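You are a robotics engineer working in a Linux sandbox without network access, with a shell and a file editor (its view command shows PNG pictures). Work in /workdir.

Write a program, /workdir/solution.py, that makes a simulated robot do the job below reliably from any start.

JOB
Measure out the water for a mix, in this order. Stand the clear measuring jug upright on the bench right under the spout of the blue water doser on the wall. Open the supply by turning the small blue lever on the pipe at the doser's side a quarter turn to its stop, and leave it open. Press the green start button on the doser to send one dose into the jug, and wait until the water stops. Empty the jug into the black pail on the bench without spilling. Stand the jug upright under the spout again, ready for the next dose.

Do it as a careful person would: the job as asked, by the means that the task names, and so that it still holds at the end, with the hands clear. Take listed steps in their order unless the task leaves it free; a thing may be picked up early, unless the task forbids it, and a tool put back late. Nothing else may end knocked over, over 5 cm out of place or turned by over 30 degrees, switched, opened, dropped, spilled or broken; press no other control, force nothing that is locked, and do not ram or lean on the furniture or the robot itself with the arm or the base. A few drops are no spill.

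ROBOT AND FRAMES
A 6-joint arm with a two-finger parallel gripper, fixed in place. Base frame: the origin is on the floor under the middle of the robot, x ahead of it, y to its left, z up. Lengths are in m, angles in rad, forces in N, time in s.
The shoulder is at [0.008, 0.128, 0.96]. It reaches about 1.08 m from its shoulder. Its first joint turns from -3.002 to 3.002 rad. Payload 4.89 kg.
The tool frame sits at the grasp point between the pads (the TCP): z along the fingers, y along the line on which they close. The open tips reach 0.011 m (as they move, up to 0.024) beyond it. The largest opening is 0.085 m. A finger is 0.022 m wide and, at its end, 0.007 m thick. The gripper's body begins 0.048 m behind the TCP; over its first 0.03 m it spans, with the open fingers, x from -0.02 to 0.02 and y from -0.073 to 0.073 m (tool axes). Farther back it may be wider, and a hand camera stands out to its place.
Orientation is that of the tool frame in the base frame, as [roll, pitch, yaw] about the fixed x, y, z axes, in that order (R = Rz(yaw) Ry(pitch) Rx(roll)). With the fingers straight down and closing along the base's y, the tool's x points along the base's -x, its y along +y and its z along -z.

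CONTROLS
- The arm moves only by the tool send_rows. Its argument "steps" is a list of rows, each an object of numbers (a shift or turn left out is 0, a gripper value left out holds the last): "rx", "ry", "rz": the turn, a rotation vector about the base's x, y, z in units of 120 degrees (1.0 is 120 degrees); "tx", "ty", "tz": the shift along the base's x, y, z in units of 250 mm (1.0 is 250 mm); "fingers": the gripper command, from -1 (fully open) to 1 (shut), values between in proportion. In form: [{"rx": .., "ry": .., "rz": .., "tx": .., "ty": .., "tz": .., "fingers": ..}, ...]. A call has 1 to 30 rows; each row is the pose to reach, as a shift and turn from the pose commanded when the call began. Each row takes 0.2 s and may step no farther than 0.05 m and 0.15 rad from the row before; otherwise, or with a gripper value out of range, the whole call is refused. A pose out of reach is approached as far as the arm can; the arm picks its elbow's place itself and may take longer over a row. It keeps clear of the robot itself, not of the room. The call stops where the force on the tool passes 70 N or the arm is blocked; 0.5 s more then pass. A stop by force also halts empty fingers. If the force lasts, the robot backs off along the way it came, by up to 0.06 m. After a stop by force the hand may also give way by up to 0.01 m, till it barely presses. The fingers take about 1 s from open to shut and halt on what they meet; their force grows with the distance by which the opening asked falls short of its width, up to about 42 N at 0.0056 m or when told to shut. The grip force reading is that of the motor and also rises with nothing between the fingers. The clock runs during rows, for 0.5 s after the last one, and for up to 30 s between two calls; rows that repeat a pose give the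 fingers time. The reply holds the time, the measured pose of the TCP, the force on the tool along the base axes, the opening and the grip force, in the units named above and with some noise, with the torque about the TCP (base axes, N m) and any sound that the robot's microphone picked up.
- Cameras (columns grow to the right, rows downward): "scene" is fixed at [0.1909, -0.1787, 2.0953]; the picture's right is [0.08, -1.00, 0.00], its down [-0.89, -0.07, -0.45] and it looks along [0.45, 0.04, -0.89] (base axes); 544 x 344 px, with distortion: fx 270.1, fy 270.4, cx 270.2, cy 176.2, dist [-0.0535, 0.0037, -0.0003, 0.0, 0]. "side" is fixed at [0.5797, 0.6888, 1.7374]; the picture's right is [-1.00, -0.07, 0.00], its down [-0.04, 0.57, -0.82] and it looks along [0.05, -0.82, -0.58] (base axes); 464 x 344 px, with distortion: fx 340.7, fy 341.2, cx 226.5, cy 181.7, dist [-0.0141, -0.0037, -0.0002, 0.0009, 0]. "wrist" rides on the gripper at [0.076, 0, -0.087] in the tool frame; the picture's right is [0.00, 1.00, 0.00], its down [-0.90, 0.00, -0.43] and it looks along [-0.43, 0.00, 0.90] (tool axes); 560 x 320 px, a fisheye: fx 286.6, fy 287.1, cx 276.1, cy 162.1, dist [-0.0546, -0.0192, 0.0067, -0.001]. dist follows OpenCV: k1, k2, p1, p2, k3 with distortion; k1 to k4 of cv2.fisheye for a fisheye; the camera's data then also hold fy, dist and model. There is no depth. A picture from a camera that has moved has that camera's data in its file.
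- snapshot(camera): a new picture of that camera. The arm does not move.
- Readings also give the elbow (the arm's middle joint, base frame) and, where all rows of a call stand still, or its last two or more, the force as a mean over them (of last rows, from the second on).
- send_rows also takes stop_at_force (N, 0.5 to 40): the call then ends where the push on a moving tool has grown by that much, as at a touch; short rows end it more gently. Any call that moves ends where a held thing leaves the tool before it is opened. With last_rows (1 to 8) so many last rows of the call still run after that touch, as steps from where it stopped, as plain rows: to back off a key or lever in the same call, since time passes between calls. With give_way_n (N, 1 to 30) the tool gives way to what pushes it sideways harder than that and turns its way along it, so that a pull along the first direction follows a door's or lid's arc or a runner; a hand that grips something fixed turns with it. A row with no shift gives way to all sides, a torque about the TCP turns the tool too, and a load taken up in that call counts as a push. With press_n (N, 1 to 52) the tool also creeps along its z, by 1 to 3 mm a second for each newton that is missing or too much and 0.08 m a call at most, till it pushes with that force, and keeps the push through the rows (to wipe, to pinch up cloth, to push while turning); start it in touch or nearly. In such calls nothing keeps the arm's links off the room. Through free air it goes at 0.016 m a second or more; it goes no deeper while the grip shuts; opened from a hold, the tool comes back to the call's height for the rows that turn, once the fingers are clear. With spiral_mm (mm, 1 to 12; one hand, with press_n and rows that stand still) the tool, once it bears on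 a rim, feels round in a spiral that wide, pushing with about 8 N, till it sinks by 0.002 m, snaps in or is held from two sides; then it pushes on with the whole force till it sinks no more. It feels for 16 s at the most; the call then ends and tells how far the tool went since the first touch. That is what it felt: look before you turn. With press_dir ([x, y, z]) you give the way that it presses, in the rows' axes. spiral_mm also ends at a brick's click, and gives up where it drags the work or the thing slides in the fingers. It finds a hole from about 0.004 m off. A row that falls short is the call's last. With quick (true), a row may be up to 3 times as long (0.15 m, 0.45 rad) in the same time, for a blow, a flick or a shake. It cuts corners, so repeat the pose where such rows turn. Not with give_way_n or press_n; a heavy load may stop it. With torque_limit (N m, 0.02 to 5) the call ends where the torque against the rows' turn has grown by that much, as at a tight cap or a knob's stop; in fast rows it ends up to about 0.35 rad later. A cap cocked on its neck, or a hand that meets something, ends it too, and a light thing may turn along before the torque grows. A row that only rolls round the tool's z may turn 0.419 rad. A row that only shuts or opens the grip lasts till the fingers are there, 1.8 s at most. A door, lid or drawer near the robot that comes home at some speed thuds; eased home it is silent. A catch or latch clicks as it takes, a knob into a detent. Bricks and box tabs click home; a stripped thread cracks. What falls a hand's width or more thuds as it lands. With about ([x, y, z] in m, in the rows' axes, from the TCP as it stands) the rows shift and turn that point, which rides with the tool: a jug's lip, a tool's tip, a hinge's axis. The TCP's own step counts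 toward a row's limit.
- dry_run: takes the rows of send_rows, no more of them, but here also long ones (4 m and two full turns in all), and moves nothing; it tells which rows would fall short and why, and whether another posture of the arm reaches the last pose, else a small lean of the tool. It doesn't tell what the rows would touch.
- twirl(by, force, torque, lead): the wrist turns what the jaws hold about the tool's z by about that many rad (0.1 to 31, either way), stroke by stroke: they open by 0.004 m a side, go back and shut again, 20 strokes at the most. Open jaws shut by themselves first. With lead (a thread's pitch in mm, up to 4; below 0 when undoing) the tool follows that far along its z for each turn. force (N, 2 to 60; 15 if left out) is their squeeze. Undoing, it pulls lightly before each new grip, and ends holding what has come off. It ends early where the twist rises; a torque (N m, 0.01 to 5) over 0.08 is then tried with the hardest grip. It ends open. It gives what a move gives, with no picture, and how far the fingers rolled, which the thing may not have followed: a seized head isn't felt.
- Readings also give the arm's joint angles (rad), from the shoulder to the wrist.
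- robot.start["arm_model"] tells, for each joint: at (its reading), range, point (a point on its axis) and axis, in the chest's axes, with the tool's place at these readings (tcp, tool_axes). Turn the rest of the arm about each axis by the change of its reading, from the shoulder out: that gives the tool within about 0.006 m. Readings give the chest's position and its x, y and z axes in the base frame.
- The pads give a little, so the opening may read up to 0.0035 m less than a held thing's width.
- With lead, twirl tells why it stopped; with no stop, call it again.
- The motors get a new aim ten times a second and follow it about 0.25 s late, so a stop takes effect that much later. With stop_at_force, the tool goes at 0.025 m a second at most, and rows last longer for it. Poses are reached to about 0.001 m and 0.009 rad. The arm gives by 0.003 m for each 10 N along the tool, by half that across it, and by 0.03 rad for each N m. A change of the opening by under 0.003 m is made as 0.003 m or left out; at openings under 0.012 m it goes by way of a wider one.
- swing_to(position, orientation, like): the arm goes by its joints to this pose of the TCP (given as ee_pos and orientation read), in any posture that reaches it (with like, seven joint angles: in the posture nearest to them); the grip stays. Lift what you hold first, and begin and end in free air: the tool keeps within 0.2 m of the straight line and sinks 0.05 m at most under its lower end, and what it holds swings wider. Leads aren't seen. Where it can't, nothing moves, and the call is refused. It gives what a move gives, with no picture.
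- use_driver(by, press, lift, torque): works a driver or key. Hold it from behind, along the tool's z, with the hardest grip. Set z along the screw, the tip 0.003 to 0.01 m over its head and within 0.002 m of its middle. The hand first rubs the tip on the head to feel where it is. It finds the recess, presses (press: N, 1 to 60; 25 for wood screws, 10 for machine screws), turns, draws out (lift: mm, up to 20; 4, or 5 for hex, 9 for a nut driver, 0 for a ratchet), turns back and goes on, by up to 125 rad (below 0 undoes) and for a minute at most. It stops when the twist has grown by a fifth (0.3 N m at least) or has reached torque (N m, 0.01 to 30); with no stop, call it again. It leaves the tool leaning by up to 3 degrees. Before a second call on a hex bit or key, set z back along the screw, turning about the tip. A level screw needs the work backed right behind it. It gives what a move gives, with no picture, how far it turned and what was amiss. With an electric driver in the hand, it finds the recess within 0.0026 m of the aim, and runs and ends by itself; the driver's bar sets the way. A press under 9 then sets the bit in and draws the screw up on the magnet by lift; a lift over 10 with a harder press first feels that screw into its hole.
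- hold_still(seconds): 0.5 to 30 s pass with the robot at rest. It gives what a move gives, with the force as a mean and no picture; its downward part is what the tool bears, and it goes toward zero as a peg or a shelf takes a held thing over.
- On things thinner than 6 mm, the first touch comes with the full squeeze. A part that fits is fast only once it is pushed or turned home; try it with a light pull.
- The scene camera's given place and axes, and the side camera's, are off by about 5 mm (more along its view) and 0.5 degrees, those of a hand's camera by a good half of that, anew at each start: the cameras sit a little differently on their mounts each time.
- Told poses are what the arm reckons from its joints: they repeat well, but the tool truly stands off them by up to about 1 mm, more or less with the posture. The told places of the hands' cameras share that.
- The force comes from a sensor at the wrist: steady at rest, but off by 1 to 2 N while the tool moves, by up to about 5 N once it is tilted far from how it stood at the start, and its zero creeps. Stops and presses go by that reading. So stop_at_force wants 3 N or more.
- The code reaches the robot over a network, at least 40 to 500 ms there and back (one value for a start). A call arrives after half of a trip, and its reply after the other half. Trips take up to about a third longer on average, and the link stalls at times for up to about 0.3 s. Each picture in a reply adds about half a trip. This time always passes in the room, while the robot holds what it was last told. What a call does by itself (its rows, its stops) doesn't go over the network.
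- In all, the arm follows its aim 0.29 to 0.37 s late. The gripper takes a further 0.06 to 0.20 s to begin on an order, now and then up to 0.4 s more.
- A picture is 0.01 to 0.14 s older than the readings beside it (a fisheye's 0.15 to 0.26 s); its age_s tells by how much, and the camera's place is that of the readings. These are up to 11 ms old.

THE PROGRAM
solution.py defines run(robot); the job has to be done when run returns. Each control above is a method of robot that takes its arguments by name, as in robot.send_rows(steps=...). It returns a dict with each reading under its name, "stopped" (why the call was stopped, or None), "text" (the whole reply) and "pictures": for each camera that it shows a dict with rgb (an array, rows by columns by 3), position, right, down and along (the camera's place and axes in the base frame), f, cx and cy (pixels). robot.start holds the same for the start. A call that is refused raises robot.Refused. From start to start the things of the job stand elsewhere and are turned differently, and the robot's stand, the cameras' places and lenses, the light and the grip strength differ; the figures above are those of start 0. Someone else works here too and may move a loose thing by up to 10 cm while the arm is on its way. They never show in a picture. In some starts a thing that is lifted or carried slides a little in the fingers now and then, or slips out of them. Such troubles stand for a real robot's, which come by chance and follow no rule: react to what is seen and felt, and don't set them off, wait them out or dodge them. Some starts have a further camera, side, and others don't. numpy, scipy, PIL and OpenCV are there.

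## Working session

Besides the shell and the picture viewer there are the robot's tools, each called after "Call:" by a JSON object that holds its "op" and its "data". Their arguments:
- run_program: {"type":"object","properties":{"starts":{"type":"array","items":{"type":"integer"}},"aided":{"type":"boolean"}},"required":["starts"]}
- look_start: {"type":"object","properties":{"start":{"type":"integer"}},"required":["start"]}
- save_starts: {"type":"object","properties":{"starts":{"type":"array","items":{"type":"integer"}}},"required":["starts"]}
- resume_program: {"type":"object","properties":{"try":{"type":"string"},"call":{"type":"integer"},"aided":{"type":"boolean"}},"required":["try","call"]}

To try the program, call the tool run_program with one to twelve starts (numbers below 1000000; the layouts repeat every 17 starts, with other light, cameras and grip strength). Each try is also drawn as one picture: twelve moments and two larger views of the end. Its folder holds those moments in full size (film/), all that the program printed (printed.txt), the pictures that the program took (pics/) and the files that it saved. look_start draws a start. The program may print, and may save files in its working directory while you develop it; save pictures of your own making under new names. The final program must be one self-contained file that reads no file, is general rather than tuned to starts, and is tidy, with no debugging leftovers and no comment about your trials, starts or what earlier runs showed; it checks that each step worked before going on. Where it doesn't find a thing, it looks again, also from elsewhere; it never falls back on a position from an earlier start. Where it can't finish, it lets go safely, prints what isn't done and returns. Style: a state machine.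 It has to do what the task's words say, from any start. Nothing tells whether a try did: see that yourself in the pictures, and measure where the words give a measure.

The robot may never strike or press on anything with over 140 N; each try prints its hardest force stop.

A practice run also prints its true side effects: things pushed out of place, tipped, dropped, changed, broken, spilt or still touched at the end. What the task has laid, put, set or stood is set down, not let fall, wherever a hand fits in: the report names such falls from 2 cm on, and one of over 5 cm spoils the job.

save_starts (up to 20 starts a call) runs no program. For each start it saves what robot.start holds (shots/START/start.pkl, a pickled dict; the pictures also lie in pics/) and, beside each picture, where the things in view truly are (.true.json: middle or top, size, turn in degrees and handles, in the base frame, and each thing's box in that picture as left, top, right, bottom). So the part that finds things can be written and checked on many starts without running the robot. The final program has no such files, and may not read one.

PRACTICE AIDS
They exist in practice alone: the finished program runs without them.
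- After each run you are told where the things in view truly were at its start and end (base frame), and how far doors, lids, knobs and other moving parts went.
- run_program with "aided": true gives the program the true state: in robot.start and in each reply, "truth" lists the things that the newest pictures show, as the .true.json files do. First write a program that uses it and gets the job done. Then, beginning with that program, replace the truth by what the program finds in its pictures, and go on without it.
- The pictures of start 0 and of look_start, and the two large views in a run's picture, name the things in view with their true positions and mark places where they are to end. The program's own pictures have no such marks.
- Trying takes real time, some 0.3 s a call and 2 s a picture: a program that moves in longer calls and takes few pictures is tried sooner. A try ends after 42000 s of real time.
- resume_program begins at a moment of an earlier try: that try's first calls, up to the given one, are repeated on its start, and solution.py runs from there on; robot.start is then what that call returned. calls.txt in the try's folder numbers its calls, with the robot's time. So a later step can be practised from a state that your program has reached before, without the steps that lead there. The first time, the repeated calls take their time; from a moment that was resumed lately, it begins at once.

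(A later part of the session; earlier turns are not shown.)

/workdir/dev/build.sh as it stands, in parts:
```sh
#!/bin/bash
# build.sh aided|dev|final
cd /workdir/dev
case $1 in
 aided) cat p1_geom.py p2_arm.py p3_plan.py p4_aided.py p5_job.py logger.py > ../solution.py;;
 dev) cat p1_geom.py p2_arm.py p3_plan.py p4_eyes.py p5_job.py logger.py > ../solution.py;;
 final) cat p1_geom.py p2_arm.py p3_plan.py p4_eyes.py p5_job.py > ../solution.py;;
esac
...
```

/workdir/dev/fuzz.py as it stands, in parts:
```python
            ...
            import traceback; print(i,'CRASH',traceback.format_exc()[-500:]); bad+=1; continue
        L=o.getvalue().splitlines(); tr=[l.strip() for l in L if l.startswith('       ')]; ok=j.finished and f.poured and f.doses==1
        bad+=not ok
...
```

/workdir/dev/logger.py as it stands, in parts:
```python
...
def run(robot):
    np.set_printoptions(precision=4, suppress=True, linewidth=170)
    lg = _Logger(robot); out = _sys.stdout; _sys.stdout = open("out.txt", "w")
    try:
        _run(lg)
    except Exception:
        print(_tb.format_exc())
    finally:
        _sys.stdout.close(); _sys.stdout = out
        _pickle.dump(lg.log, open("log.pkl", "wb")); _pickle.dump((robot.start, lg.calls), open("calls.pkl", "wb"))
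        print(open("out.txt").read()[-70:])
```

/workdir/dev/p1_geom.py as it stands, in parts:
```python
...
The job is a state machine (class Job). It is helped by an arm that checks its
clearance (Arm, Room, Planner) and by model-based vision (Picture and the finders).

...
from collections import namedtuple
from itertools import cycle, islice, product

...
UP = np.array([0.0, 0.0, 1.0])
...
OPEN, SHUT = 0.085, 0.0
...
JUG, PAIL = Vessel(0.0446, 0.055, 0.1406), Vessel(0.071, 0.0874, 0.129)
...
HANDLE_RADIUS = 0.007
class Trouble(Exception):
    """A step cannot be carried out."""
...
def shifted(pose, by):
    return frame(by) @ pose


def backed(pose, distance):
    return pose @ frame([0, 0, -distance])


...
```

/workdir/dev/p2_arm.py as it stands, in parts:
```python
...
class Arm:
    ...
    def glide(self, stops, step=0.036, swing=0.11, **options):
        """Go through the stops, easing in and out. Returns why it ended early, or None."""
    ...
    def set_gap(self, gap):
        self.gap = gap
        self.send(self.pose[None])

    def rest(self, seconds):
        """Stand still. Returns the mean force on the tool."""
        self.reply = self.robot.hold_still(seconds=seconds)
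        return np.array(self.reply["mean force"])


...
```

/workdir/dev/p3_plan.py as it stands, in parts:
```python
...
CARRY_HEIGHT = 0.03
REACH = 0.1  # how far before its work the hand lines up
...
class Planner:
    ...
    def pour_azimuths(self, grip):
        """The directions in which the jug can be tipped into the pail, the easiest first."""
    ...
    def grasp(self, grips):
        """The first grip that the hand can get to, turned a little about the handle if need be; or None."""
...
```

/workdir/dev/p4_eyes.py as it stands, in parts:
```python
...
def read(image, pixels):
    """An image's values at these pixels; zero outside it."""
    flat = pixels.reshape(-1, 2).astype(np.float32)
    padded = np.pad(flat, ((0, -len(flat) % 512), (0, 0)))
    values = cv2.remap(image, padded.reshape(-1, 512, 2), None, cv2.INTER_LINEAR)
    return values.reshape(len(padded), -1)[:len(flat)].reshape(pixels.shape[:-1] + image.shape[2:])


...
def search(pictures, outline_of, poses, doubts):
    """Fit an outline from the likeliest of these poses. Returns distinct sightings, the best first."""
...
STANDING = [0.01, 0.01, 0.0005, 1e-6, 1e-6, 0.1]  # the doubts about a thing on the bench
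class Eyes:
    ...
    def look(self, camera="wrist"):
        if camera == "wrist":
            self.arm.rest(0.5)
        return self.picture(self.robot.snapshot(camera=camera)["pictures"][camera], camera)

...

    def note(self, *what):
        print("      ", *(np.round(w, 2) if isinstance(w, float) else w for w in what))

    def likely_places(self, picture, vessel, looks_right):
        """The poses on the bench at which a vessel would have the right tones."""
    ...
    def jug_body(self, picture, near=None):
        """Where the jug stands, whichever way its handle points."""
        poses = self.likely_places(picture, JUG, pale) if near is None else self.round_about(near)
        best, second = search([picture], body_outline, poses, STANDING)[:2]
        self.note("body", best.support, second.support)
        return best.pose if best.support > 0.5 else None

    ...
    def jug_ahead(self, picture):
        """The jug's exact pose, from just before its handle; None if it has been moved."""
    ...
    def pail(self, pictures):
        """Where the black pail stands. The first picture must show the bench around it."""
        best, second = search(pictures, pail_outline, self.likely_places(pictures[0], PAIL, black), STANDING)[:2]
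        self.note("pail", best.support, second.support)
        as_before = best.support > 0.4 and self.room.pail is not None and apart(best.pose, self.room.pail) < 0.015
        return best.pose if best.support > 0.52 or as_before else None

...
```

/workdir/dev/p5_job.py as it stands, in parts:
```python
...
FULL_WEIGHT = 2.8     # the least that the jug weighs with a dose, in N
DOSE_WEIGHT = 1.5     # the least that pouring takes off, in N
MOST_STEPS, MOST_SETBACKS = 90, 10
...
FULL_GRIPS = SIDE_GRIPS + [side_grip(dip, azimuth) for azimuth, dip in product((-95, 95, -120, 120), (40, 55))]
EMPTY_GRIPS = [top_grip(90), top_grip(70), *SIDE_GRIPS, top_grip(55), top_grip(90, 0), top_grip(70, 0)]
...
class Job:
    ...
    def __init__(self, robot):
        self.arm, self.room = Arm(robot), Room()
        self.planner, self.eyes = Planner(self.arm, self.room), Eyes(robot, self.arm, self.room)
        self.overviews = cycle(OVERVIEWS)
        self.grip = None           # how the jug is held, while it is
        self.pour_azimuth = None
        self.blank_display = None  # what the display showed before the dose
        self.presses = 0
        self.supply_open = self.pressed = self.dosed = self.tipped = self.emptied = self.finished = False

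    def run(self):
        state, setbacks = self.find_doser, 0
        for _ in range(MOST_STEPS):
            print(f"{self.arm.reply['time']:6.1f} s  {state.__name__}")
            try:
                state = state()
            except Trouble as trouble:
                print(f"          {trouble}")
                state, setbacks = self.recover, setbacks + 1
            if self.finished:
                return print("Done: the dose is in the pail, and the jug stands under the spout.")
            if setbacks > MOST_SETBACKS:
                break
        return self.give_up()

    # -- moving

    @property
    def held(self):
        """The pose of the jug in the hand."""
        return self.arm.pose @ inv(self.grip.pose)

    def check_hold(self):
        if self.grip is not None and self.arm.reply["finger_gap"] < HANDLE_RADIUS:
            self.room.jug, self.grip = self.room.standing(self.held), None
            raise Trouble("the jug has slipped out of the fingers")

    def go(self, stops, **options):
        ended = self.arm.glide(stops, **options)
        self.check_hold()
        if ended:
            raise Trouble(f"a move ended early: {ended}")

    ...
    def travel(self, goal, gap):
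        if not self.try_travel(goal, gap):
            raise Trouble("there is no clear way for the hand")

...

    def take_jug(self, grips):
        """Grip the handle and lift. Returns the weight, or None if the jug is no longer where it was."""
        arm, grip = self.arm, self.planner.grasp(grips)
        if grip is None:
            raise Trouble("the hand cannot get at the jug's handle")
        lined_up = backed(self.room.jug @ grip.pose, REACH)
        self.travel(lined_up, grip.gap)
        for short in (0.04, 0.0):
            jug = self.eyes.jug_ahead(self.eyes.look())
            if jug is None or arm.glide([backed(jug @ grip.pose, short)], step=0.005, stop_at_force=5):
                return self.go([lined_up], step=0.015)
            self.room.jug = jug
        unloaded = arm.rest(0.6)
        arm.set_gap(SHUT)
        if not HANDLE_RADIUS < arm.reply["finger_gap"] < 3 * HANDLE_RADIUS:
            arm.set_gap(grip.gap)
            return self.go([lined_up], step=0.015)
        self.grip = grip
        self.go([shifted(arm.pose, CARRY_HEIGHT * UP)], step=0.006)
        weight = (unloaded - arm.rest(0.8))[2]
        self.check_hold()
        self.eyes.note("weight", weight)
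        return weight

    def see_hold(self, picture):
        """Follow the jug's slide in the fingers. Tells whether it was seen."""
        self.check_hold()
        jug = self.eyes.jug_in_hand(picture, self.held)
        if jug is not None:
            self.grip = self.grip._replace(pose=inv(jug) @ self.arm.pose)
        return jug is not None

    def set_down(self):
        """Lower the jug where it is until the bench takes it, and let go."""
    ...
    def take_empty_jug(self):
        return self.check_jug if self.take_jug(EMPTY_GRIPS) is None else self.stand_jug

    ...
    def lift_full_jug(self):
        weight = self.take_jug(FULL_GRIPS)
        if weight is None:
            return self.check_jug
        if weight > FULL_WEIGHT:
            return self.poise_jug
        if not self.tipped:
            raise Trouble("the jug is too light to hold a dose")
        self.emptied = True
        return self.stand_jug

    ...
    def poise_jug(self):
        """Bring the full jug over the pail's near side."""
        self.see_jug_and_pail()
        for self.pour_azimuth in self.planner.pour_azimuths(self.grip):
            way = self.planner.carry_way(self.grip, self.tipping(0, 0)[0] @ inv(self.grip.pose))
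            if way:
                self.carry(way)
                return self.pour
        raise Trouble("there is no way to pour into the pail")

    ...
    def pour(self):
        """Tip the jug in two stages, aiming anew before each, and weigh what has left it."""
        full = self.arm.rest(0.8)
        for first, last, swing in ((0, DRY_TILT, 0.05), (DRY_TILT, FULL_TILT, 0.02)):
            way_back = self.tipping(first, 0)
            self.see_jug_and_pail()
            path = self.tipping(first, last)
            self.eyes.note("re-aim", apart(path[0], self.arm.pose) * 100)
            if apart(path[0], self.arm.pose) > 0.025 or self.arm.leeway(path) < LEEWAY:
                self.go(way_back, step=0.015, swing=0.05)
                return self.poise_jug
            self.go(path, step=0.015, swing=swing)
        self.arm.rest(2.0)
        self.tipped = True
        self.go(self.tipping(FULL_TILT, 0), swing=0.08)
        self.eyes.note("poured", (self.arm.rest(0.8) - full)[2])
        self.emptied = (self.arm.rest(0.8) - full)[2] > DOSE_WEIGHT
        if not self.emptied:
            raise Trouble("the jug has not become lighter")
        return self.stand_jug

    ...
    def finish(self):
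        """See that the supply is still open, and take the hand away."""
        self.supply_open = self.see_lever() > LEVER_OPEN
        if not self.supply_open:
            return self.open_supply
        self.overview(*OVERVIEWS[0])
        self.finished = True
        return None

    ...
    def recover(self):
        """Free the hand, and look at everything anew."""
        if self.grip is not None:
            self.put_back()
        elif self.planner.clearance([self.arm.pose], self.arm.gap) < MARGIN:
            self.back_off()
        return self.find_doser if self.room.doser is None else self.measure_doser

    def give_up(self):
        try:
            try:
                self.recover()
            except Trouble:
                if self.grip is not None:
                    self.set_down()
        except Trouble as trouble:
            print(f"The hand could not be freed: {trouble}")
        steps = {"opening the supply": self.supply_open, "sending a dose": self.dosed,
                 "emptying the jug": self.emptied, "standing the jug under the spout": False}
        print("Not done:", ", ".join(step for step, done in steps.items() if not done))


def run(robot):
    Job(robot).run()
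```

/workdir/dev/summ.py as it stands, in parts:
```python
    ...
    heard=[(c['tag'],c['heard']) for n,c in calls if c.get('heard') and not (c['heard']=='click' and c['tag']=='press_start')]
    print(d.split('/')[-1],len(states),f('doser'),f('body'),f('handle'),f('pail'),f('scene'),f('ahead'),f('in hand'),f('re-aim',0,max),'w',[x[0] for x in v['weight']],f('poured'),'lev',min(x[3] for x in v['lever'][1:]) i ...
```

```bash
cd /workdir/dev && python3 - <<'E'
s=open('p4_eyes.py').read()
s=s.replace('''    def note(self, *what):
        print("      ", *(np.round(w, 2) if isinstance(w, float) else w for w in what))

''','')
s=s.replace('''        best, second = search([picture], body_outline, poses, STANDING)[:2]
        self.note("body", best.support, second.support)
        return best.pose if best.support > 0.5 else None''','''        best = search([picture], body_outline, poses, STANDING)[0]
        self.note("body", best.support)
        return best.pose if best.support > 0.55 else None''')
s=s.replace('''        best, second = search(pictures, pail_outline, self.likely_places(pictures[0], PAIL, black), STANDING)[:2]
        self.note("pail", best.support, second.support)''','''        best = search(pictures, pail_outline, self.likely_places(pictures[0], PAIL, black), STANDING)[0]
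        self.note("pail", best.support)''')
open('p4_eyes.py','w').write(s)
s=open('logger.py').read()
s+='''Eyes.note = lambda self, *what: print("      ", *(np.round(w, 2) if isinstance(w, (float, np.floating)) else w for w in what))
'''
s=s.replace('print(open("out.txt").read()[-70:])','print(open("out.txt").read().splitlines()[-1][:70 if "Done:" not in open("out.txt").read() else 4])')
open('logger.py','w').write(s)
s=open('build.sh').read()
s=s.replace("final) cat p1_geom.py p2_arm.py p3_plan.py p4_eyes.py p5_job.py >","final) cat p1_geom.py p2_arm.py p3_plan.py p4_eyes.py p5_job.py | grep -v '\\.note(' >")
open('build.sh','w').write(s)
s=open('p5_job.py').read()
a=s.index("    def run(self):"); b=s.index("    # -- moving")
s=s[:a]+'''    def run(self):
        state, setbacks = self.find_doser, 0
        for _ in range(MOST_STEPS):
            print(f"{self.arm.reply['time']:6.1f} s  {state.__name__}")
            try:
                state = state()
            except Trouble as trouble:
                print(f"          {trouble}")
                state, setbacks = self.recover, setbacks + 1
            if state is None or setbacks > MOST_SETBACKS:
                break
        if state is not None:
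            self.give_up()

'''+s[b:]
s=s.replace(" = self.emptied = self.finished = False"," = self.emptied = False")
s=s.replace('''        self.finished = True
        return None''','''        print("Done: the dose is in the pail, and the jug stands under the spout.")
        return None''')
a=s.index("    def take_jug(self"); b=s.index("    def see_hold")
s=s[:a]+'''    def close_on_handle(self, grip):
        """Go in to the handle, looking on the way, and shut the fingers. Tells whether they hold it."""
        for short in (0.04, 0.0):
            jug = self.eyes.jug_ahead(self.eyes.look())
            if jug is None or self.arm.glide([backed(jug @ grip.pose, short)], step=0.005, stop_at_force=5):
                return False
            self.room.jug = jug
        self.unloaded = self.arm.rest(0.6)
        self.arm.set_gap(SHUT)
        return HANDLE_RADIUS < self.arm.reply["finger_gap"] < 3 * HANDLE_RADIUS

    def take_jug(self, grips):
        """Grip the handle and lift. Tells whether the jug was still there to be taken."""
        grip = self.planner.grasp(grips)
        if grip is None:
            raise Trouble("the hand cannot get at the jug's handle")
        lined_up = backed(self.room.jug @ grip.pose, REACH)
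        self.travel(lined_up, grip.gap)
        if not self.close_on_handle(grip):
            self.arm.set_gap(grip.gap)
            self.go([lined_up], step=0.015)
            return False
        self.grip = grip
        self.go([shifted(self.arm.pose, CARRY_HEIGHT * UP)], step=0.006)
        return True

'''+s[b:]
s=s.replace("return self.check_jug if self.take_jug(EMPTY_GRIPS) is None else self.stand_jug","return self.stand_jug if self.take_jug(EMPTY_GRIPS) else self.check_jug")
s=s.replace('''        weight = self.take_jug(FULL_GRIPS)
        if weight is None:
            return self.check_jug
        if weight > FULL_WEIGHT:''','''        """Take the jug, and feel whether the dose is in it."""
        if not self.take_jug(FULL_GRIPS):
            return self.check_jug
        weight = (self.unloaded - self.arm.rest(0.8))[2]
        self.eyes.note("weight", weight)
        self.check_hold()
        if weight > FULL_WEIGHT:''')
s=s.replace("        self.pour_azimuth = None\n","        self.unloaded = None       # the force on the hand just before it gripped\n        self.pour_azimuth = None   # the direction in which the jug is tipped\n")
s=s.replace('''        self.eyes.note("poured", (self.arm.rest(0.8) - full)[2])
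        self.emptied = (self.arm.rest(0.8) - full)[2] > DOSE_WEIGHT
''','''        self.emptied = (self.arm.rest(0.8) - full)[2] > DOSE_WEIGHT
        self.eyes.note("poured", (self.arm.reply["mean force"] - full)[2])
''')
s=s.replace('''        for self.pour_azimuth in self.planner.pour_azimuths(self.grip):
            way''','''        for azimuth in self.planner.pour_azimuths(self.grip):
            self.pour_azimuth = azimuth
            way''')
a=s.index("    def give_up"); b=s.index("def run(robot)")
s=s[:a]+'''    def give_up(self):
        """Set the jug down if it is held, and tell what is left."""
        with suppress(Trouble):
            self.recover()
        with suppress(Trouble):
            if self.grip is not None:
                self.set_down()
        steps = {"opening the supply": self.supply_open, "sending a dose": self.dosed,
                 "emptying the jug": self.emptied, "leaving the jug under the spout": False}
        print("Not done, or not confirmed:", ", ".join(step for step, done in steps.items() if not done))


'''+s[b:]
open('p5_job.py','w').write(s)
s=open('p1_geom.py').read()
s=s.replace("from itertools import","from contextlib import suppress\nfrom itertools import").replace("(Picture and the finders)","(Picture, Eyes)")
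open('p1_geom.py','w').write(s)
s=open('fuzz.py').read()
s=s.replace("ok=j.finished and","ok='Done:' in L[-1] and")
open('fuzz.py','w').write(s)
s=open('summ.py').read()
s=s.replace("len(states)==17","len(states)==18")
open('summ.py','w').write(s)
E
./build.sh final; awk 'length>120{print FILENAME": "FNR": "length}' ../solution.py; python3 fuzz.py 0 12 0.0; python3 - <<'E'
import ast,re
src=open('/workdir/solution.py').read(); t=ast.parse(src)
names=set()
for n in ast.walk(t):
    if isinstance(n,(ast.FunctionDef,ast.ClassDef)): names.add(n.name)
    if isinstance(n,ast.Name) and isinstance(n.ctx,ast.Store): names.add(n.id)
    if isinstance(n,ast.Attribute) and isinstance(n.ctx,ast.Store): names.add(n.attr)
    if isinstance(n,ast.alias): names.add(n.asname or n.name)
print([n for n in names if len(re.findall(r'\b'+n+r'\b',src))<2], len(src.splitlines()))
E
./build.sh dev
```

```text
../solution.py: 721: 121
../solution.py: 879: 121
2 BAD doser [ 0.72 -0.19] jug [-0.11  0.06] 36 pail [-0.25 -0.32] ['jug@64->-0.03,-0.03,75'] ['the jug is too light to hold a dose'] 11 water 1
bad 1 of 12
[] 1295
```

Call:
{"op": "run_program", "data": {"starts": [27,28,29,30,31,32,33], "aided": true}}

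```text
start 27: the program ran to its end; ended at 271 s after 129 calls; force stops 0; side effects: none; picture: runs/013_start27/film.png
truly, at the start (base frame, m): measuring jug middle [0.689, 0.018, 0.93], turned -5.0 degrees; doser stand top [0.79, -0.15, 0.86], turned -90.0 degrees; doser stop valve middle [0.963, 0.08, 1.246], turned to 0.0 degrees (shut 0.0, open 90.0); doser start button middle [0.895, -0.21, 1.2], slid to -0.0 (shut 0.0, open 0.004); mixing pail middle [0.572, -0.364, 0.925], turned -93.0 degrees
truly, at the end (base frame, m): measuring jug middle [0.793, -0.125, 0.93], turned 81.0 degrees; doser stand top [0.79, -0.15, 0.86], turned -90.0 degrees; doser stop valve middle [0.963, 0.106, 1.22], turned to 90.0 degrees (shut 0.0, open 90.0); doser start button middle [0.895, -0.21, 1.2], slid to -0.0 (shut 0.0, open 0.004); mixing pail middle [0.572, -0.364, 0.925], turned -93.0 degrees; crusted spatula middle [0.501, -0.149, 0.87], turned 2.0 degrees
truly, parts that move: doser stop valve turns from 0 (shut) to 90 (open) degrees: 0 at the start, 0 to 90 on the way, 90 at the end; doser start button slides from 0 (shut) to 4 (open) mm: -0 at the start, -0 to 3.8 on the way, -0 at the end; doser dial turns from 0 (shut) to 120 (open) degrees: 0 at the start, 0 to 0 on the way, 0 at the end; tap spout turns from 0 (shut) to 60 (open) degrees: 0 at the start, 0 to 0 on the way, 0 at the end
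Done

start 28: the program ran to its end; ended at 241 s after 123 calls; force stops 0; side effects: none; picture: runs/013_start28/film.png
truly, at the start (base frame, m): measuring jug middle [0.669, -0.028, 0.93], turned 65.0 degrees; doser stand top [0.74, -0.15, 0.86], turned -90.0 degrees; doser stop valve middle [0.913, 0.08, 1.246], turned to 0.0 degrees (shut 0.0, open 90.0); doser start button middle [0.845, -0.21, 1.2], slid to -0.0 (shut 0.0, open 0.004); mixing pail middle [0.481, -0.41, 0.925], turned -103.0 degrees
truly, at the end (base frame, m): measuring jug middle [0.745, -0.125, 0.93], turned 79.0 degrees; doser stand top [0.74, -0.15, 0.86], turned -90.0 degrees; doser stop valve middle [0.913, 0.106, 1.22], turned to 90.0 degrees (shut 0.0, open 90.0); doser start button middle [0.845, -0.21, 1.2], slid to -0.0 (shut 0.0, open 0.004); mixing pail middle [0.481, -0.41, 0.925], turned -103.0 degrees; crusted spatula middle [0.495, -0.23, 0.87], turned 2.0 degrees
truly, parts that move: doser stop valve turns from 0 (shut) to 90 (open) degrees: 0 at the start, 0 to 90 on the way, 90 at the end; doser start button slides from 0 (shut) to 4 (open) mm: -0 at the start, -0 to 3.7 on the way, -0 at the end; doser dial turns from 0 (shut) to 120 (open) degrees: 0 at the start, 0 to 0 on the way, 0 at the end; tap spout turns from 0 (shut) to 60 (open) degrees: 0 at the start, 0 to 0 on the way, 0 at the end
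Done

start 29: the program ran to its end; ended at 273 s after 137 calls; force stops 0; side effects: none; picture: runs/013_start29/film.png
truly, at the start (base frame, m): measuring jug middle [0.441, 0.023, 0.93], turned 131.0 degrees; doser stand top [0.69, -0.15, 0.86], turned -90.0 degrees; doser stop valve middle [0.863, 0.08, 1.246], turned to 0.0 degrees (shut 0.0, open 90.0); doser start button middle [0.795, -0.21, 1.2], slid to -0.0 (shut 0.0, open 0.004); mixing pail middle [0.443, -0.35, 0.925], turned -125.0 degrees
truly, at the end (base frame, m): measuring jug middle [0.694, -0.126, 0.93], turned 80.0 degrees; doser stand top [0.69, -0.15, 0.86], turned -90.0 degrees; doser stop valve middle [0.863, 0.106, 1.22], turned to 90.0 degrees (shut 0.0, open 90.0); doser start button middle [0.795, -0.21, 1.2], slid to -0.0 (shut 0.0, open 0.004); mixing pail middle [0.443, -0.35, 0.925], turned -125.0 degrees; doser dial middle [0.791, -0.09, 1.2], turned to 0.0 degrees (shut 0.0, open 120.0)
truly, parts that move: doser stop valve turns from 0 (shut) to 90 (open) degrees: 0 at the start, 0 to 90 on the way, 90 at the end; doser start button slides from 0 (shut) to 4 (open) mm: -0 at the start, -0 to 3.8 on the way, -0 at the end; doser dial turns from 0 (shut) to 120 (open) degrees: 0 at the start, 0 to 0 on the way, 0 at the end; tap spout turns from 0 (shut) to 60 (open) degrees: 0 at the start, 0 to 0 on the way, 0 at the end
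Done

start 30: the program ran to its end; ended at 270 s after 124 calls; force stops 0; side effects: none; picture: runs/013_start30/film.png
truly, at the start (base frame, m): measuring jug middle [0.585, -0.02, 0.93], turned -85.0 degrees; doser stand top [0.79, -0.2, 0.86], turned -90.0 degrees; doser stop valve middle [0.963, 0.03, 1.246], turned to 0.0 degrees (shut 0.0, open 90.0); doser start button middle [0.895, -0.26, 1.2], slid to -0.0 (shut 0.0, open 0.004); mixing pail middle [0.519, -0.459, 0.925], turned -20.0 degrees
truly, at the end (base frame, m): measuring jug middle [0.795, -0.175, 0.93], turned 80.0 degrees; doser stand top [0.79, -0.2, 0.86], turned -90.0 degrees; doser stop valve middle [0.963, 0.056, 1.22], turned to 90.0 degrees (shut 0.0, open 90.0); doser start button middle [0.895, -0.26, 1.2], slid to -0.0 (shut 0.0, open 0.004); mixing pail middle [0.519, -0.459, 0.925], turned -20.0 degrees; crusted spatula middle [0.448, -0.28, 0.87], turned 2.0 degrees
truly, parts that move: doser stop valve turns from 0 (shut) to 90 (open) degrees: 0 at the start, 0 to 90 on the way, 90 at the end; doser start button slides from 0 (shut) to 4 (open) mm: -0 at the start, -0 to 3.4 on the way, -0 at the end; doser dial turns from 0 (shut) to 120 (open) degrees: 0 at the start, 0 to 0 on the way, 0 at the end; tap spout turns from 0 (shut) to 60 (open) degrees: 0 at the start, 0 to 0 on the way, 0 at the end
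Done

start 31: the program ran to its end; ended at 265 s after 127 calls; force stops 0; side effects: none; picture: runs/013_start31/film.png
truly, at the start (base frame, m): measuring jug middle [0.407, -0.039, 0.93], turned -38.0 degrees; doser stand top [0.74, -0.2, 0.86], turned -90.0 degrees; doser stop valve middle [0.913, 0.03, 1.246], turned to 0.0 degrees (shut 0.0, open 90.0); doser start button middle [0.845, -0.26, 1.2], slid to -0.0 (shut 0.0, open 0.004); mixing pail middle [0.367, -0.545, 0.925], turned 73.0 degrees
truly, at the end (base frame, m): measuring jug middle [0.744, -0.174, 0.93], turned 80.0 degrees; doser stand top [0.74, -0.2, 0.86], turned -90.0 degrees; doser stop valve middle [0.913, 0.056, 1.22], turned to 90.0 degrees (shut 0.0, open 90.0); doser start button middle [0.845, -0.26, 1.2], slid to -0.0 (shut 0.0, open 0.004); mixing pail middle [0.367, -0.545, 0.925], turned 73.0 degrees; crusted spatula middle [0.451, -0.335, 0.87], turned 2.0 degrees
truly, parts that move: doser stop valve turns from 0 (shut) to 90 (open) degrees: 0 at the start, 0 to 90 on the way, 90 at the end; doser start button slides from 0 (shut) to 4 (open) mm: -0 at the start, -0 to 3.5 on the way, -0 at the end; doser dial turns from 0 (shut) to 120 (open) degrees: 0 at the start, 0 to 0 on the way, 0 at the end; tap spout turns from 0 (shut) to 60 (open) degrees: 0 at the start, 0 to 0 on the way, 0 at the end
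Done

start 32: the program ran to its end; ended at 321 s after 140 calls; force stops 0; side effects: none; picture: runs/013_start32/film.png
truly, at the start (base frame, m): measuring jug middle [0.522, -0.084, 0.93], turned -155.0 degrees; doser stand top [0.74, -0.2, 0.86], turned -90.0 degrees; doser stop valve middle [0.913, 0.03, 1.246], turned to 0.0 degrees (shut 0.0, open 90.0); doser start button middle [0.845, -0.26, 1.2], slid to -0.0 (shut 0.0, open 0.004); mixing pail middle [0.461, -0.487, 0.925], turned 175.0 degrees
truly, at the end (base frame, m): measuring jug middle [0.743, -0.174, 0.93], turned 79.0 degrees; doser stand top [0.74, -0.2, 0.86], turned -90.0 degrees; doser stop valve middle [0.913, 0.056, 1.22], turned to 90.0 degrees (shut 0.0, open 90.0); doser start button middle [0.845, -0.26, 1.2], slid to -0.0 (shut 0.0, open 0.004); mixing pail middle [0.461, -0.487, 0.925], turned 175.0 degrees; crusted spatula middle [0.493, -0.28, 0.87], turned 2.0 degrees
truly, parts that move: doser stop valve turns from 0 (shut) to 90 (open) degrees: 0 at the start, 0 to 90 on the way, 90 at the end; doser start button slides from 0 (shut) to 4 (open) mm: -0 at the start, -0 to 3.2 on the way, -0 at the end; doser dial turns from 0 (shut) to 120 (open) degrees: 0 at the start, 0 to 0 on the way, 0 at the end; tap spout turns from 0 (shut) to 60 (open) degrees: 0 at the start, 0 to 0 on the way, 0 at the end
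Done

start 33: the program ran to its end; ended at 278 s after 123 calls; force stops 0; side effects: none; picture: runs/013_start33/film.png
truly, at the start (base frame, m): measuring jug middle [0.556, -0.072, 0.93], turned -147.0 degrees; doser stand top [0.69, -0.2, 0.86], turned -90.0 degrees; doser stop valve middle [0.863, 0.03, 1.246], turned to 0.0 degrees (shut 0.0, open 90.0); doser start button middle [0.795, -0.26, 1.2], slid to -0.0 (shut 0.0, open 0.004); mixing pail middle [0.452, -0.48, 0.925], turned 23.0 degrees
truly, at the end (base frame, m): measuring jug middle [0.695, -0.175, 0.93], turned 80.0 degrees; doser stand top [0.69, -0.2, 0.86], turned -90.0 degrees; doser stop valve middle [0.863, 0.056, 1.22], turned to 90.0 degrees (shut 0.0, open 90.0); doser start button middle [0.795, -0.26, 1.2], slid to -0.0 (shut 0.0, open 0.004); mixing pail middle [0.452, -0.48, 0.925], turned 23.0 degrees; crusted spatula middle [0.361, -0.28, 0.87], turned 2.0 degrees
truly, parts that move: doser stop valve turns from 0 (shut) to 90 (open) degrees: 0 at the start, 0 to 90 on the way, 90 at the end; doser start button slides from 0 (shut) to 4 (open) mm: -0 at the start, -0 to 3.3 on the way, -0 at the end; doser dial turns from 0 (shut) to 120 (open) degrees: 0 at the start, 0 to 0 on the way, 0 at the end; tap spout turns from 0 (shut) to 60 (open) degrees: 0 at the start, 0 to 0 on the way, 0 at the end
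Done
```

```bash
cd /workdir && python3 dev/summ.py runs/013_*; python3 dev/inhand.py runs/013_* | cut -c 1-190
```

```text
013_start27 18 dos.89 bod.69 han.40 pai.62 sce.74 ahe.56 in .64 re-.37 w [4.73] pou3.03 lev 88.97 dis1.00 F30   
013_start28 18 dos.87 bod.71 han.76 pai.60 sce.78 ahe.55 in .56 re-.22 w [4.07] pou2.76 lev 89.44 dis1.00 F31   
013_start29 21 dos.89 bod.76 han.64 pai.59 sce.81 ahe.53 in .65 re-.68 w [4.89] pou4.06 lev 89.24 dis1.00 F21   find_dose measure_d survey check_jug take_empt stand_jug check_jug take_empt stand_jug check_jug open_supp check_jug press_sta await_dos check_jug lift_full poise_jug pour stand_jug check_jug finish
013_start30 18 dos.88 bod.76 han.67 pai.65 sce.76 ahe.56 in .64 re-.62 w [4.62] pou3.22 lev 89.33 dis.98 F23   
013_start31 18 dos.89 bod.70 han.44 pai.64 sce.80 ahe.55 in .60 re-.53 w [4.27] pou2.63 lev 89.08 dis1.00 F22   
013_start32 21 dos.88 bod.74 han.66 pai.60 sce.80 ahe.59 in .64 re-.51 w [4.51] pou3.54 lev 89.04 dis1.00 F31   find_dose measure_d survey check_jug take_empt stand_jug check_jug take_empt stand_jug check_jug open_supp check_jug press_sta await_dos check_jug lift_full poise_jug pour stand_jug check_jug finish
013_start33 18 dos.89 bod.78 han.74 pai.65 sce.82 ahe.51 in .64 re-.51 w [4.04] pou3.05 lev 89.32 dis1.00 F35   
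runs/013_start27
runs/013_start28
  86 t159.8 lift_full_jug/take_jug tilt 11 dh [ 0.005 -0.001  0.004] dc [ 0.024 -0.002 -0.002] gap 0.0168 g 6.4 Fz -2.3
  87 t161.2 lift_full_jug/rest tilt 7 dh [0.001 0.    0.   ] dc [-0.006 -0.002 -0.003] gap 0.0137 g 31.8 Fz -4.4
runs/013_start29
  34 t55.7 stand_jug/carry tilt 9 dh [ 0.025 -0.006  0.031] dc [ 0.023 -0.01   0.025] gap 0.0137 g 34.1 Fz 2.5
runs/013_start30
runs/013_start31
runs/013_start32
  34 t67.9 stand_jug/carry tilt 0 dh [ 0.012 -0.002  0.032] dc [0.013 0.    0.032] gap 0.0137 g 34.4 Fz 3.1
runs/013_start33
```

```bash
cd /workdir; cat dev/build.sh; dev/build.sh final; wc -l solution.py; awk 'length>120{print FILENAME": "FNR": "length}' solution.py; sed -n 1,420p solution.py
```

```text
#!/bin/bash
# build.sh aided|dev|final
cd /workdir/dev
case $1 in
 aided) cat p1_geom.py p2_arm.py p3_plan.py p4_aided.py p5_job.py logger.py > ../solution.py;;
 dev) cat p1_geom.py p2_arm.py p3_plan.py p4_eyes.py p5_job.py logger.py > ../solution.py;;
 final) cat p1_geom.py p2_arm.py p3_plan.py p4_eyes.py p5_job.py | grep -v '\.note(' > ../solution.py;;
esac
python3 -m py_compile ../solution.py; rm -rf ../__pycache__
1295 solution.py
solution.py: 721: 121
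solution.py: 879: 121
"""Measure out one dose of water with a jug and empty it into the black pail.

The job is a state machine (class Job). It is helped by an arm that checks its
clearance (Arm, Room, Planner) and by model-based vision (Picture, Eyes).

Poses are 4 x 4 matrices in the base frame. The jug's frame sits in the middle of its
foot, with x toward the handle. The doser's frame sits on the bench under the spout,
with x into the wall. A grip is the pose of the tool in the jug's frame.
"""
from collections import namedtuple
from contextlib import suppress
from itertools import cycle, islice, product

import cv2
import numpy as np
from numpy.linalg import inv, norm
from scipy.optimize import least_squares
from scipy.spatial.transform import Rotation, Slerp

deg = np.radians
UP = np.array([0.0, 0.0, 1.0])

# The hand, in the tool frame.
OPEN, SHUT = 0.085, 0.0
TIP_REACH, FINGER_HALF_WIDTH, SHUT_HALF_THICKNESS = 0.024, 0.011, 0.014
CAMERA_PLACE, CAMERA_LEAN = np.array([0.076, 0.0, -0.087]), np.arctan2(0.43, 0.90)

# The doser's parts, in its frame.
BUTTON, BUTTON_RADIUS = np.array([0.104, -0.06, 0.34]), 0.014
DISPLAY, DISPLAY_HALF = np.array([0.11, 0.0, 0.42]), np.array([0, 0.0606, 0.0185])
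LAMP, LAMP_RADIUS = np.array([0.109, -0.10, 0.42]), 0.0046
LEVER_PIVOT = np.array([0.167, 0.23, 0.36])
LEVER_MIDDLE, LEVER_HALF = np.array([0, 0, 0.031]), np.array([0, 0.0085, 0.0365])  # from the pivot
SPOUT, SPOUT_RADIUS = np.array([[0.15, 0, 0.26], [0.02, 0, 0.255], [0, 0, 0.235], [0, 0, 0.2]]), 0.012
FITTINGS = np.array([  # boxes, as lower and upper corner
    [[0.235, -3.0, -1.0], [1.0, 3.0, 2.0]],         # wall
    [[0.11, -0.13, 0.28], [0.25, 0.13, 0.48]],      # housing
    [[0.09, 0.04, 0.32], [0.11, 0.08, 0.36]],       # dial
    [[-0.01, -0.01, 0.235], [0.15, 0.01, 0.275]],   # spout arm
    [[-0.01, -0.01, 0.195], [0.01, 0.01, 0.25]],    # spout nozzle
    [[0.165, 0.13, 0.345], [0.24, 0.34, 0.425]]])   # valve and pipe
BENCH_X, BENCH_Y = (-0.47, 0.18), (-0.70, 0.26)
CLUTTER_HEIGHT = 0.025

# The robot's own mast, as a box in the base frame.
MAST = np.array([[[-0.15, -0.31, 1.50], [0.08, -0.07, 1.66]]])

# The vessels: radius at the foot and at the rim, and height.
Vessel = namedtuple("Vessel", "foot rim height")
JUG, PAIL = Vessel(0.0446, 0.055, 0.1406), Vessel(0.071, 0.0874, 0.129)
HANDLE = np.array([[0.058, 0, 0.1246], [0.084, 0, 0.123], [0.0993, 0, 0.107], [0.095, 0, 0.025]])
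HANDLE_RADIUS = 0.007


class Trouble(Exception):
    """A step cannot be carried out."""


# ---------------------------------------------------------------- geometry

def wrap(angle):
    return (angle + np.pi) % (2 * np.pi) - np.pi


def heading(angle):
    return np.stack([np.cos(angle), np.sin(angle), np.zeros_like(angle, dtype=float)], -1)


def unit(v):
    return v / (norm(v, axis=-1, keepdims=True) + 1e-12)


def dot(a, b):
    return np.sum(a * b, -1)


def frame(place=(0, 0, 0), order="z", angles=0.0):
    pose = np.eye(4)
    pose[:3, :3], pose[:3, 3] = Rotation.from_euler(order, angles).as_matrix(), place
    return pose


def upright(place, yaw):
    return frame(place, "z", yaw)


def facing(place, azimuth, dip, roll=0.0):
    """A tool pose with the fingers along the azimuth, dipped below the horizon."""
    return frame(place, "ZYZ", [azimuth, dip + np.pi / 2, roll])


def nudge(values):
    """A shift and a turn as a pose, or each row of them as one."""
    values = np.asarray(values)
    poses = np.tile(np.eye(4), values.shape[:-1] + (1, 1))
    poses[..., :3, :3], poses[..., :3, 3] = Rotation.from_rotvec(values[..., 3:]).as_matrix(), values[..., :3]
    return poses


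def lattice(x=0, y=0, z=0, roll=0, pitch=0, yaw=0):
    """Poses for all combinations of these shifts and turns."""
    return nudge(np.stack(np.meshgrid(x, y, z, roll, pitch, yaw), -1).reshape(-1, 6).astype(float))


def either_side(reach, step):
    return step * np.arange(-round(reach / step), round(reach / step) + 1)


def place_of(pose):
    return pose[..., :3, 3]


def yaw_of(pose):
    return np.arctan2(-pose[0, 1], pose[1, 1])


def apart(one, other):
    return norm(place_of(one) - place_of(other), axis=-1)


def apply(poses, points):
    """Points of a frame, or of each of several frames, in the base frame."""
    return np.atleast_2d(points) @ np.swapaxes(poses[..., :3, :3], -1, -2) + poses[..., None, :3, 3]


def shifted(pose, by):
    return frame(by) @ pose


def backed(pose, distance):
    return pose @ frame([0, 0, -distance])


def viewpoint(target, distance, azimuth, dip, roll=0.0):
    """The tool pose from which the wrist camera looks straight at the target."""
    camera = backed(facing(target, azimuth, dip, roll), distance)
    return camera @ inv(frame(CAMERA_PLACE, "y", -CAMERA_LEAN))


def spread(corners, count):
    """Points at even distances along a line with these corners."""
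    knots = np.r_[0, np.cumsum(norm(np.diff(corners, axis=0), axis=1))]
    return np.stack([np.interp(np.linspace(0, knots[-1], count), knots, c) for c in corners.T], -1)


def circle(vessel, share, count):
    """Points round a vessel at this share of its height."""
    ring = heading(np.linspace(0, 2 * np.pi, count, endpoint=False))
    return ring * np.interp(share, [0, 1], vessel[:2]) + share * vessel.height * UP


def pacing(stops, step, swing):
    """How many rows it takes to get to each stop, at this shift and turn a row."""
    turns = Rotation.from_matrix(stops[:, :3, :3])
    rows = np.maximum(norm(np.diff(place_of(stops), axis=0), axis=1) / step,
                      (turns[1:] * turns[:-1].inv()).magnitude() / swing)
    return np.r_[0, np.cumsum(rows + 1e-6)]


def sample(stops, knots, at):
    """Poses between the stops."""
    poses = np.tile(np.eye(4), (len(at), 1, 1))
    turns = Slerp(knots, Rotation.from_matrix(stops[:, :3, :3]))
    poses[:, :3, :3] = turns(np.clip(at, 0, knots[-1])).as_matrix()
    poses[:, :3, 3] = np.stack([np.interp(at, knots, c) for c in place_of(stops).T], -1)
    return poses


def trace(stops):
    """Poses close together along a path."""
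    stops = np.array([stops[0], *stops])
    knots = pacing(stops, 0.015, 0.08)
    return sample(stops, knots, np.linspace(0, knots[-1], int(knots[-1]) + 2))


def box_distance(points, boxes):
    beyond = np.maximum(boxes[:, 0] - points[..., None, :], points[..., None, :] - boxes[:, 1])
    return norm(np.maximum(beyond, 0), axis=-1).min(-1)


JUG_SURFACE = np.vstack([circle(JUG, s, 16) for s in np.linspace(0, 1, 6)] + [spread(HANDLE, 10)])
BAR = frame([0.097, 0, 0.075])  # the middle of the handle's upright part

# A way to hold the jug: the tool's pose in the jug's frame, the opening on the way in,
# and whether the wrist camera sees the held jug.
Grip = namedtuple("Grip", "pose gap in_view")


def top_grip(dip, azimuth=180):
    """The pads on the two flanks of the handle. It holds the empty jug by friction."""
    return Grip(backed(facing([0.098, 0, 0.087], deg(azimuth), deg(dip)), 0.005), 0.055, False)


def side_grip(dip, azimuth):
    """One finger between handle and wall, so that a full jug cannot swivel."""
    return Grip(backed(facing([0.097, 0, 0.068], deg(azimuth), deg(dip)), 0.005), 0.036, True)


def steepened(grip):
    """The grip for setting down a jug that has swivelled: it leans a little, so that the hand stays high."""
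    fingers = grip.pose[:3, 2]
    lean = np.clip(deg(32) + np.arcsin(np.clip(fingers[2], -1, 1)), 0, deg(18))
    return grip._replace(pose=nudge([0, 0, 0, *lean * unit(np.cross(UP, fingers))]) @ grip.pose)


# ---------------------------------------------------------------- arm and room

HAND_BALLS = 17


class Arm:
    """Moves the tool along paths of poses, and knows where that puts the links."""

    def __init__(self, robot):
        self.robot, self.reply, self.gap = robot, robot.start, OPEN
        model, chest = robot.start["arm_model"], np.array(robot.start["chest position"])
        point, axis = np.array(model["point"]), np.array(model["axis"])
        self.base = chest + point[0]
        self.upper = norm(np.cross(point[3] - point[1], axis[1]))
        self.fore = norm(np.cross(point[4] - point[3], axis[1]))
        self.sideways = (point[[1, 3, 5]] - point[0]) @ axis[1]
        self.knuckle = abs((point[6] - point[5]) @ axis[5])
        self.hand = abs((model["tcp"] - point[5]) @ axis[6])
        self.limits = np.array(model["range"])[[0, 1, 3, 4, 5, 6]]

    @property
    def pose(self):
        return frame(self.reply["ee_pos"], "xyz", self.reply["orientation"])

    def posture(self, poses):
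        """Joint angles and link ends for tool poses, with the elbow up."""
        x, y, z, place = np.moveaxis(poses[:, :3], -1, 0)
        wrist = place - self.hand * z
        away = wrist - self.base
        radius = np.maximum(np.hypot(away[:, 0], away[:, 1]), self.sideways[2])
        pan = np.arctan2(away[:, 1], away[:, 0]) - np.arcsin(self.sideways[2] / radius)
        out, side = heading(pan), heading(pan + np.pi / 2)
        link = unit(np.cross(z, side))
        knuckle = wrist - self.knuckle * link
        r, h = dot(knuckle - self.base, out), knuckle[:, 2] - self.base[2]
        a, b = self.upper, self.fore
        bend = np.arccos(np.clip((r * r + h * h - a * a - b * b) / (2 * a * b), -1, 1))
        lift = np.arctan2(r, h) - np.arctan2(b * np.sin(bend), a + b * np.cos(bend))
        pitch = lift + bend + np.arctan2(link[:, 2], dot(link, out))
        twist = np.arctan2(dot(link, y), -dot(link, x))
        angles = np.stack([pan, lift, bend, pitch, np.arccos(dot(z, side)), twist], -1)
        elbow = self.base + a * (np.sin(lift)[:, None] * out + np.cos(lift)[:, None] * UP)
        chain = [self.base + self.sideways[0] * side, elbow + self.sideways[0] * side,
                 elbow + self.sideways[1] * side,
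                 knuckle + (self.sideways[1] - self.sideways[2]) * side, knuckle, wrist]
        return angles, np.stack(chain, 1)

    def leeway(self, poses):
        """The least angle left to a joint's limit or to a singular posture."""
        q = self.posture(poses)[0]
        return min((q - self.limits[:, 0]).min(), (self.limits[:, 1] - q).min(),
                   q[:, 2].min() - 0.25, q[:, 4].min() - 0.25, np.pi - 0.25 - q[:, 4].max())

    def balls(self, poses, gap):
        """Centres and radii of balls that cover the hand and the links."""
        half, tip = gap / 2, TIP_REACH - 0.013 * (gap / OPEN) ** 2
        hand = [[0, 0, -z, 0.043] for z in (0.09, 0.115, 0.15, 0.19, 0.23, 0.26)]
        hand += [[0.078, 0, -0.094, 0.024], [0.05, 0, -0.12, 0.025], [-0.04, 0, -0.12, 0.025]]
        for s in (-1, 1):
            hand += [[0, s * (half + 0.004), tip - 0.007, 0.015], [0, s * (half + 0.007), tip - 0.028, 0.017],
                     [0, s * (half + 0.016), tip - 0.052, 0.022], [0, s * (0.04 + half / 4), -0.056, 0.029]]
        hand = np.array(hand)
        centres, radii = [apply(poses, hand[:, :3])], [hand[:, 3]]
        chain = self.posture(poses)[1]
        for i, shares, radius in ((0, np.linspace(0.25, 1, 6), 0.06), (1, (0.5, 1.2), 0.062),
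                                  (2, np.linspace(0, 1, 9), 0.046), (3, (-0.1, 0.4, 1), 0.048),
                                  (4, (-0.15, 0.5), 0.046)):
            shares = np.array(shares)[None, :, None]
            centres.append(chain[:, i, None] * (1 - shares) + chain[:, i + 1, None] * shares)
            radii.append(np.full(shares.size, radius))
        return np.concatenate(centres, 1), np.concatenate(radii)

    def body_distance(self, poses, points):
        """From points that ride on the tool to the robot's column and upper arm."""
        shoulder, elbow = np.moveaxis(self.posture(poses)[1][:, None, :2], 2, 0)
        gaps = []
        for a, b, radius in ((self.base - UP, self.base, 0.085), (shoulder, elbow, 0.07)):
            share = np.clip(dot(points - a, b - a) / dot(b - a, b - a), 0, 1)
            gaps.append(norm(points - a - share[..., None] * (b - a), axis=-1) - radius)
        return np.min(gaps, 0)

    def bearing(self, place):
        """The azimuth at which the wrist is untwisted at this place."""
        return self.posture(facing(place, 0, np.pi / 2)[None])[0][0, 0]

    def send(self, poses, **options):
        """One call of rows. Returns why it ended early, or None."""
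        here = self.pose
        turns = Rotation.from_matrix(poses[:, :3, :3] @ here[:3, :3].T).as_rotvec() / deg(120)
        shifts = (place_of(poses) - place_of(here)) / 0.25
        rows = [dict(zip(("rx", "ry", "rz", "tx", "ty", "tz", "fingers"),
                         map(float, (*turn, *shift, 1 - 2 * self.gap / OPEN))))
                for turn, shift in zip(turns, shifts)]
        try:
            self.reply = self.robot.send_rows(steps=rows, **options)
        except self.robot.Refused as refusal:
            raise Trouble(f"a move was refused: {refusal}") from None
        fell_short = pacing(np.array([self.pose, poses[-1]]), 0.02, 0.08)[-1] > 1
        return self.reply["stopped"] or ("the arm fell short" if fell_short else None)

    def glide(self, stops, step=0.036, swing=0.11, **options):
        """Go through the stops, easing in and out. Returns why it ended early, or None."""
        stops = np.array([self.pose, *stops])
        knots = pacing(stops, step, swing)
        ends = np.linspace(0, knots[-1], int(knots[-1] // 27) + 2)
        for begin, end in zip(ends, ends[1:]):
            count = np.arange(1, int(np.ceil(end - begin)) + 4)
            pace = np.cumsum(np.minimum(np.minimum(count, count[::-1]), 4))
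            ended = self.send(sample(stops, knots, begin + (end - begin) * pace / pace[-1]), **options)
            if ended:
                return ended
        return None

    def set_gap(self, gap):
        self.gap = gap
        self.send(self.pose[None])

    def rest(self, seconds):
        """Stand still. Returns the mean force on the tool."""
        self.reply = self.robot.hold_still(seconds=seconds)
        return np.array(self.reply["mean force"])


class Room:
    """What has been found of the workplace, and how far points keep from it."""

    def __init__(self):
        self.doser = None  # its frame
        self.jug = None    # its frame, while it stands on the bench
        self.pail = None   # its frame

    def at(self, offset):
        """A point of the doser's frame in the base frame."""
        return apply(self.doser, offset)[0]

    def local(self, points):
        return (points - place_of(self.doser)) @ self.doser[:3, :3]

    def standing(self, pose):
        """The pose upright on the bench, under this one."""
        return upright([*place_of(pose)[:2], self.doser[2, 3]], yaw_of(pose))

    def distance(self, points, bench=True, jug=True):
        """From each point to the nearest known thing."""
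        gaps = [box_distance(points, MAST)]
        if self.doser is not None:
            local = self.local(points)
            gaps.append(box_distance(local, FITTINGS))
            if bench:
                gaps.append(np.maximum(local[..., 2] - CLUTTER_HEIGHT, BENCH_X[0] - local[..., 0]))
        for pose, vessel in ((self.pail, PAIL), (self.jug if jug else None, JUG)):
            if pose is not None:
                d = points - place_of(pose)
                wall = np.interp(d[..., 2], [0, vessel.height], vessel[:2])
                gaps.append(np.hypot(np.maximum(np.hypot(d[..., 0], d[..., 1]) - wall, 0),
                                     np.maximum(d[..., 2] - vessel.height, 0)))
        if jug and self.jug is not None:
            handle = apply(self.jug, spread(HANDLE, 12))
            gaps.append(norm(points[..., None, :] - handle, axis=-1).min(-1) - HANDLE_RADIUS)
        return np.min(gaps, 0)


MARGIN, LEAST_MARGIN, LEEWAY = 0.022, 0.003, 0.04
CARRY_HEIGHT = 0.03
REACH = 0.1  # how far before its work the hand lines up
DRY_TILT, FULL_TILT = 50, 105  # in degrees: a dose stays in the jug at the one and is out at the other


class Planner:
    """Chooses paths that the arm can follow and that keep clear of the room."""

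    def __init__(self, arm, room):
        self.arm, self.room = arm, room

    def clearance(self, stops, gap, grip=None, jug=True):
        """The least distance to the room along a path; negative if it can't be followed."""
        poses = trace(stops)
        if self.arm.leeway(poses) < LEEWAY:
            return -1.0
        centres, radii = self.arm.balls(poses, gap)
        least = min((self.room.distance(centres, jug=jug and grip is None) - radii).min(),
                    (self.arm.body_distance(poses, centres[:, :HAND_BALLS]) - radii[:HAND_BALLS]).min())
        if grip is not None:
            points = apply(poses @ inv(grip.pose), JUG_SURFACE)
            least = min(least, self.room.distance(points, bench=False, jug=False).min(),
                        self.arm.body_distance(poses, points).min())
        return least

    def first_clear(self, ways, gap, grip=None):
        """The first way with room to spare, else the clearest one, else None."""
        ends = min(self.clearance([ways[0][i]], gap, grip) for i in (0, -1))
        best, most = None, min(LEAST_MARGIN, self.clearance(ways[0][:1], gap, grip) - 0.002)
        for way in ways:
            room = self.clearance(way, gap, grip)
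            if room > max(most, -0.5):
                best, most = way, room
                if room >= min(MARGIN, ends - 0.002):
                    break
        return best

    def free_way(self, goal, gap):
        """A way for the empty hand."""
        start = self.arm.pose
        top = max(start[2, 3], goal[2, 3])
        ways = [[start, goal]]
        ways += [[start, *(shifted(p, (top + extra - p[2, 3]) * UP) for p in (start, goal)), goal]
                 for extra in (0.0, 0.06)]
        if self.room.doser is not None:
            for back, height in ((0.12, 0.28), (0.2, 0.33), (0.27, 0.42)):
                hubs = []
                for pose in (start, goal):
                    x, y, z = self.room.local(place_of(pose))
                    hub = self.room.at([min(x, -back), y, max(z, height)])
                    hubs.append(shifted(pose, hub - place_of(pose)))
                middle = self.room.at([-back, 0, height + 0.03])
```

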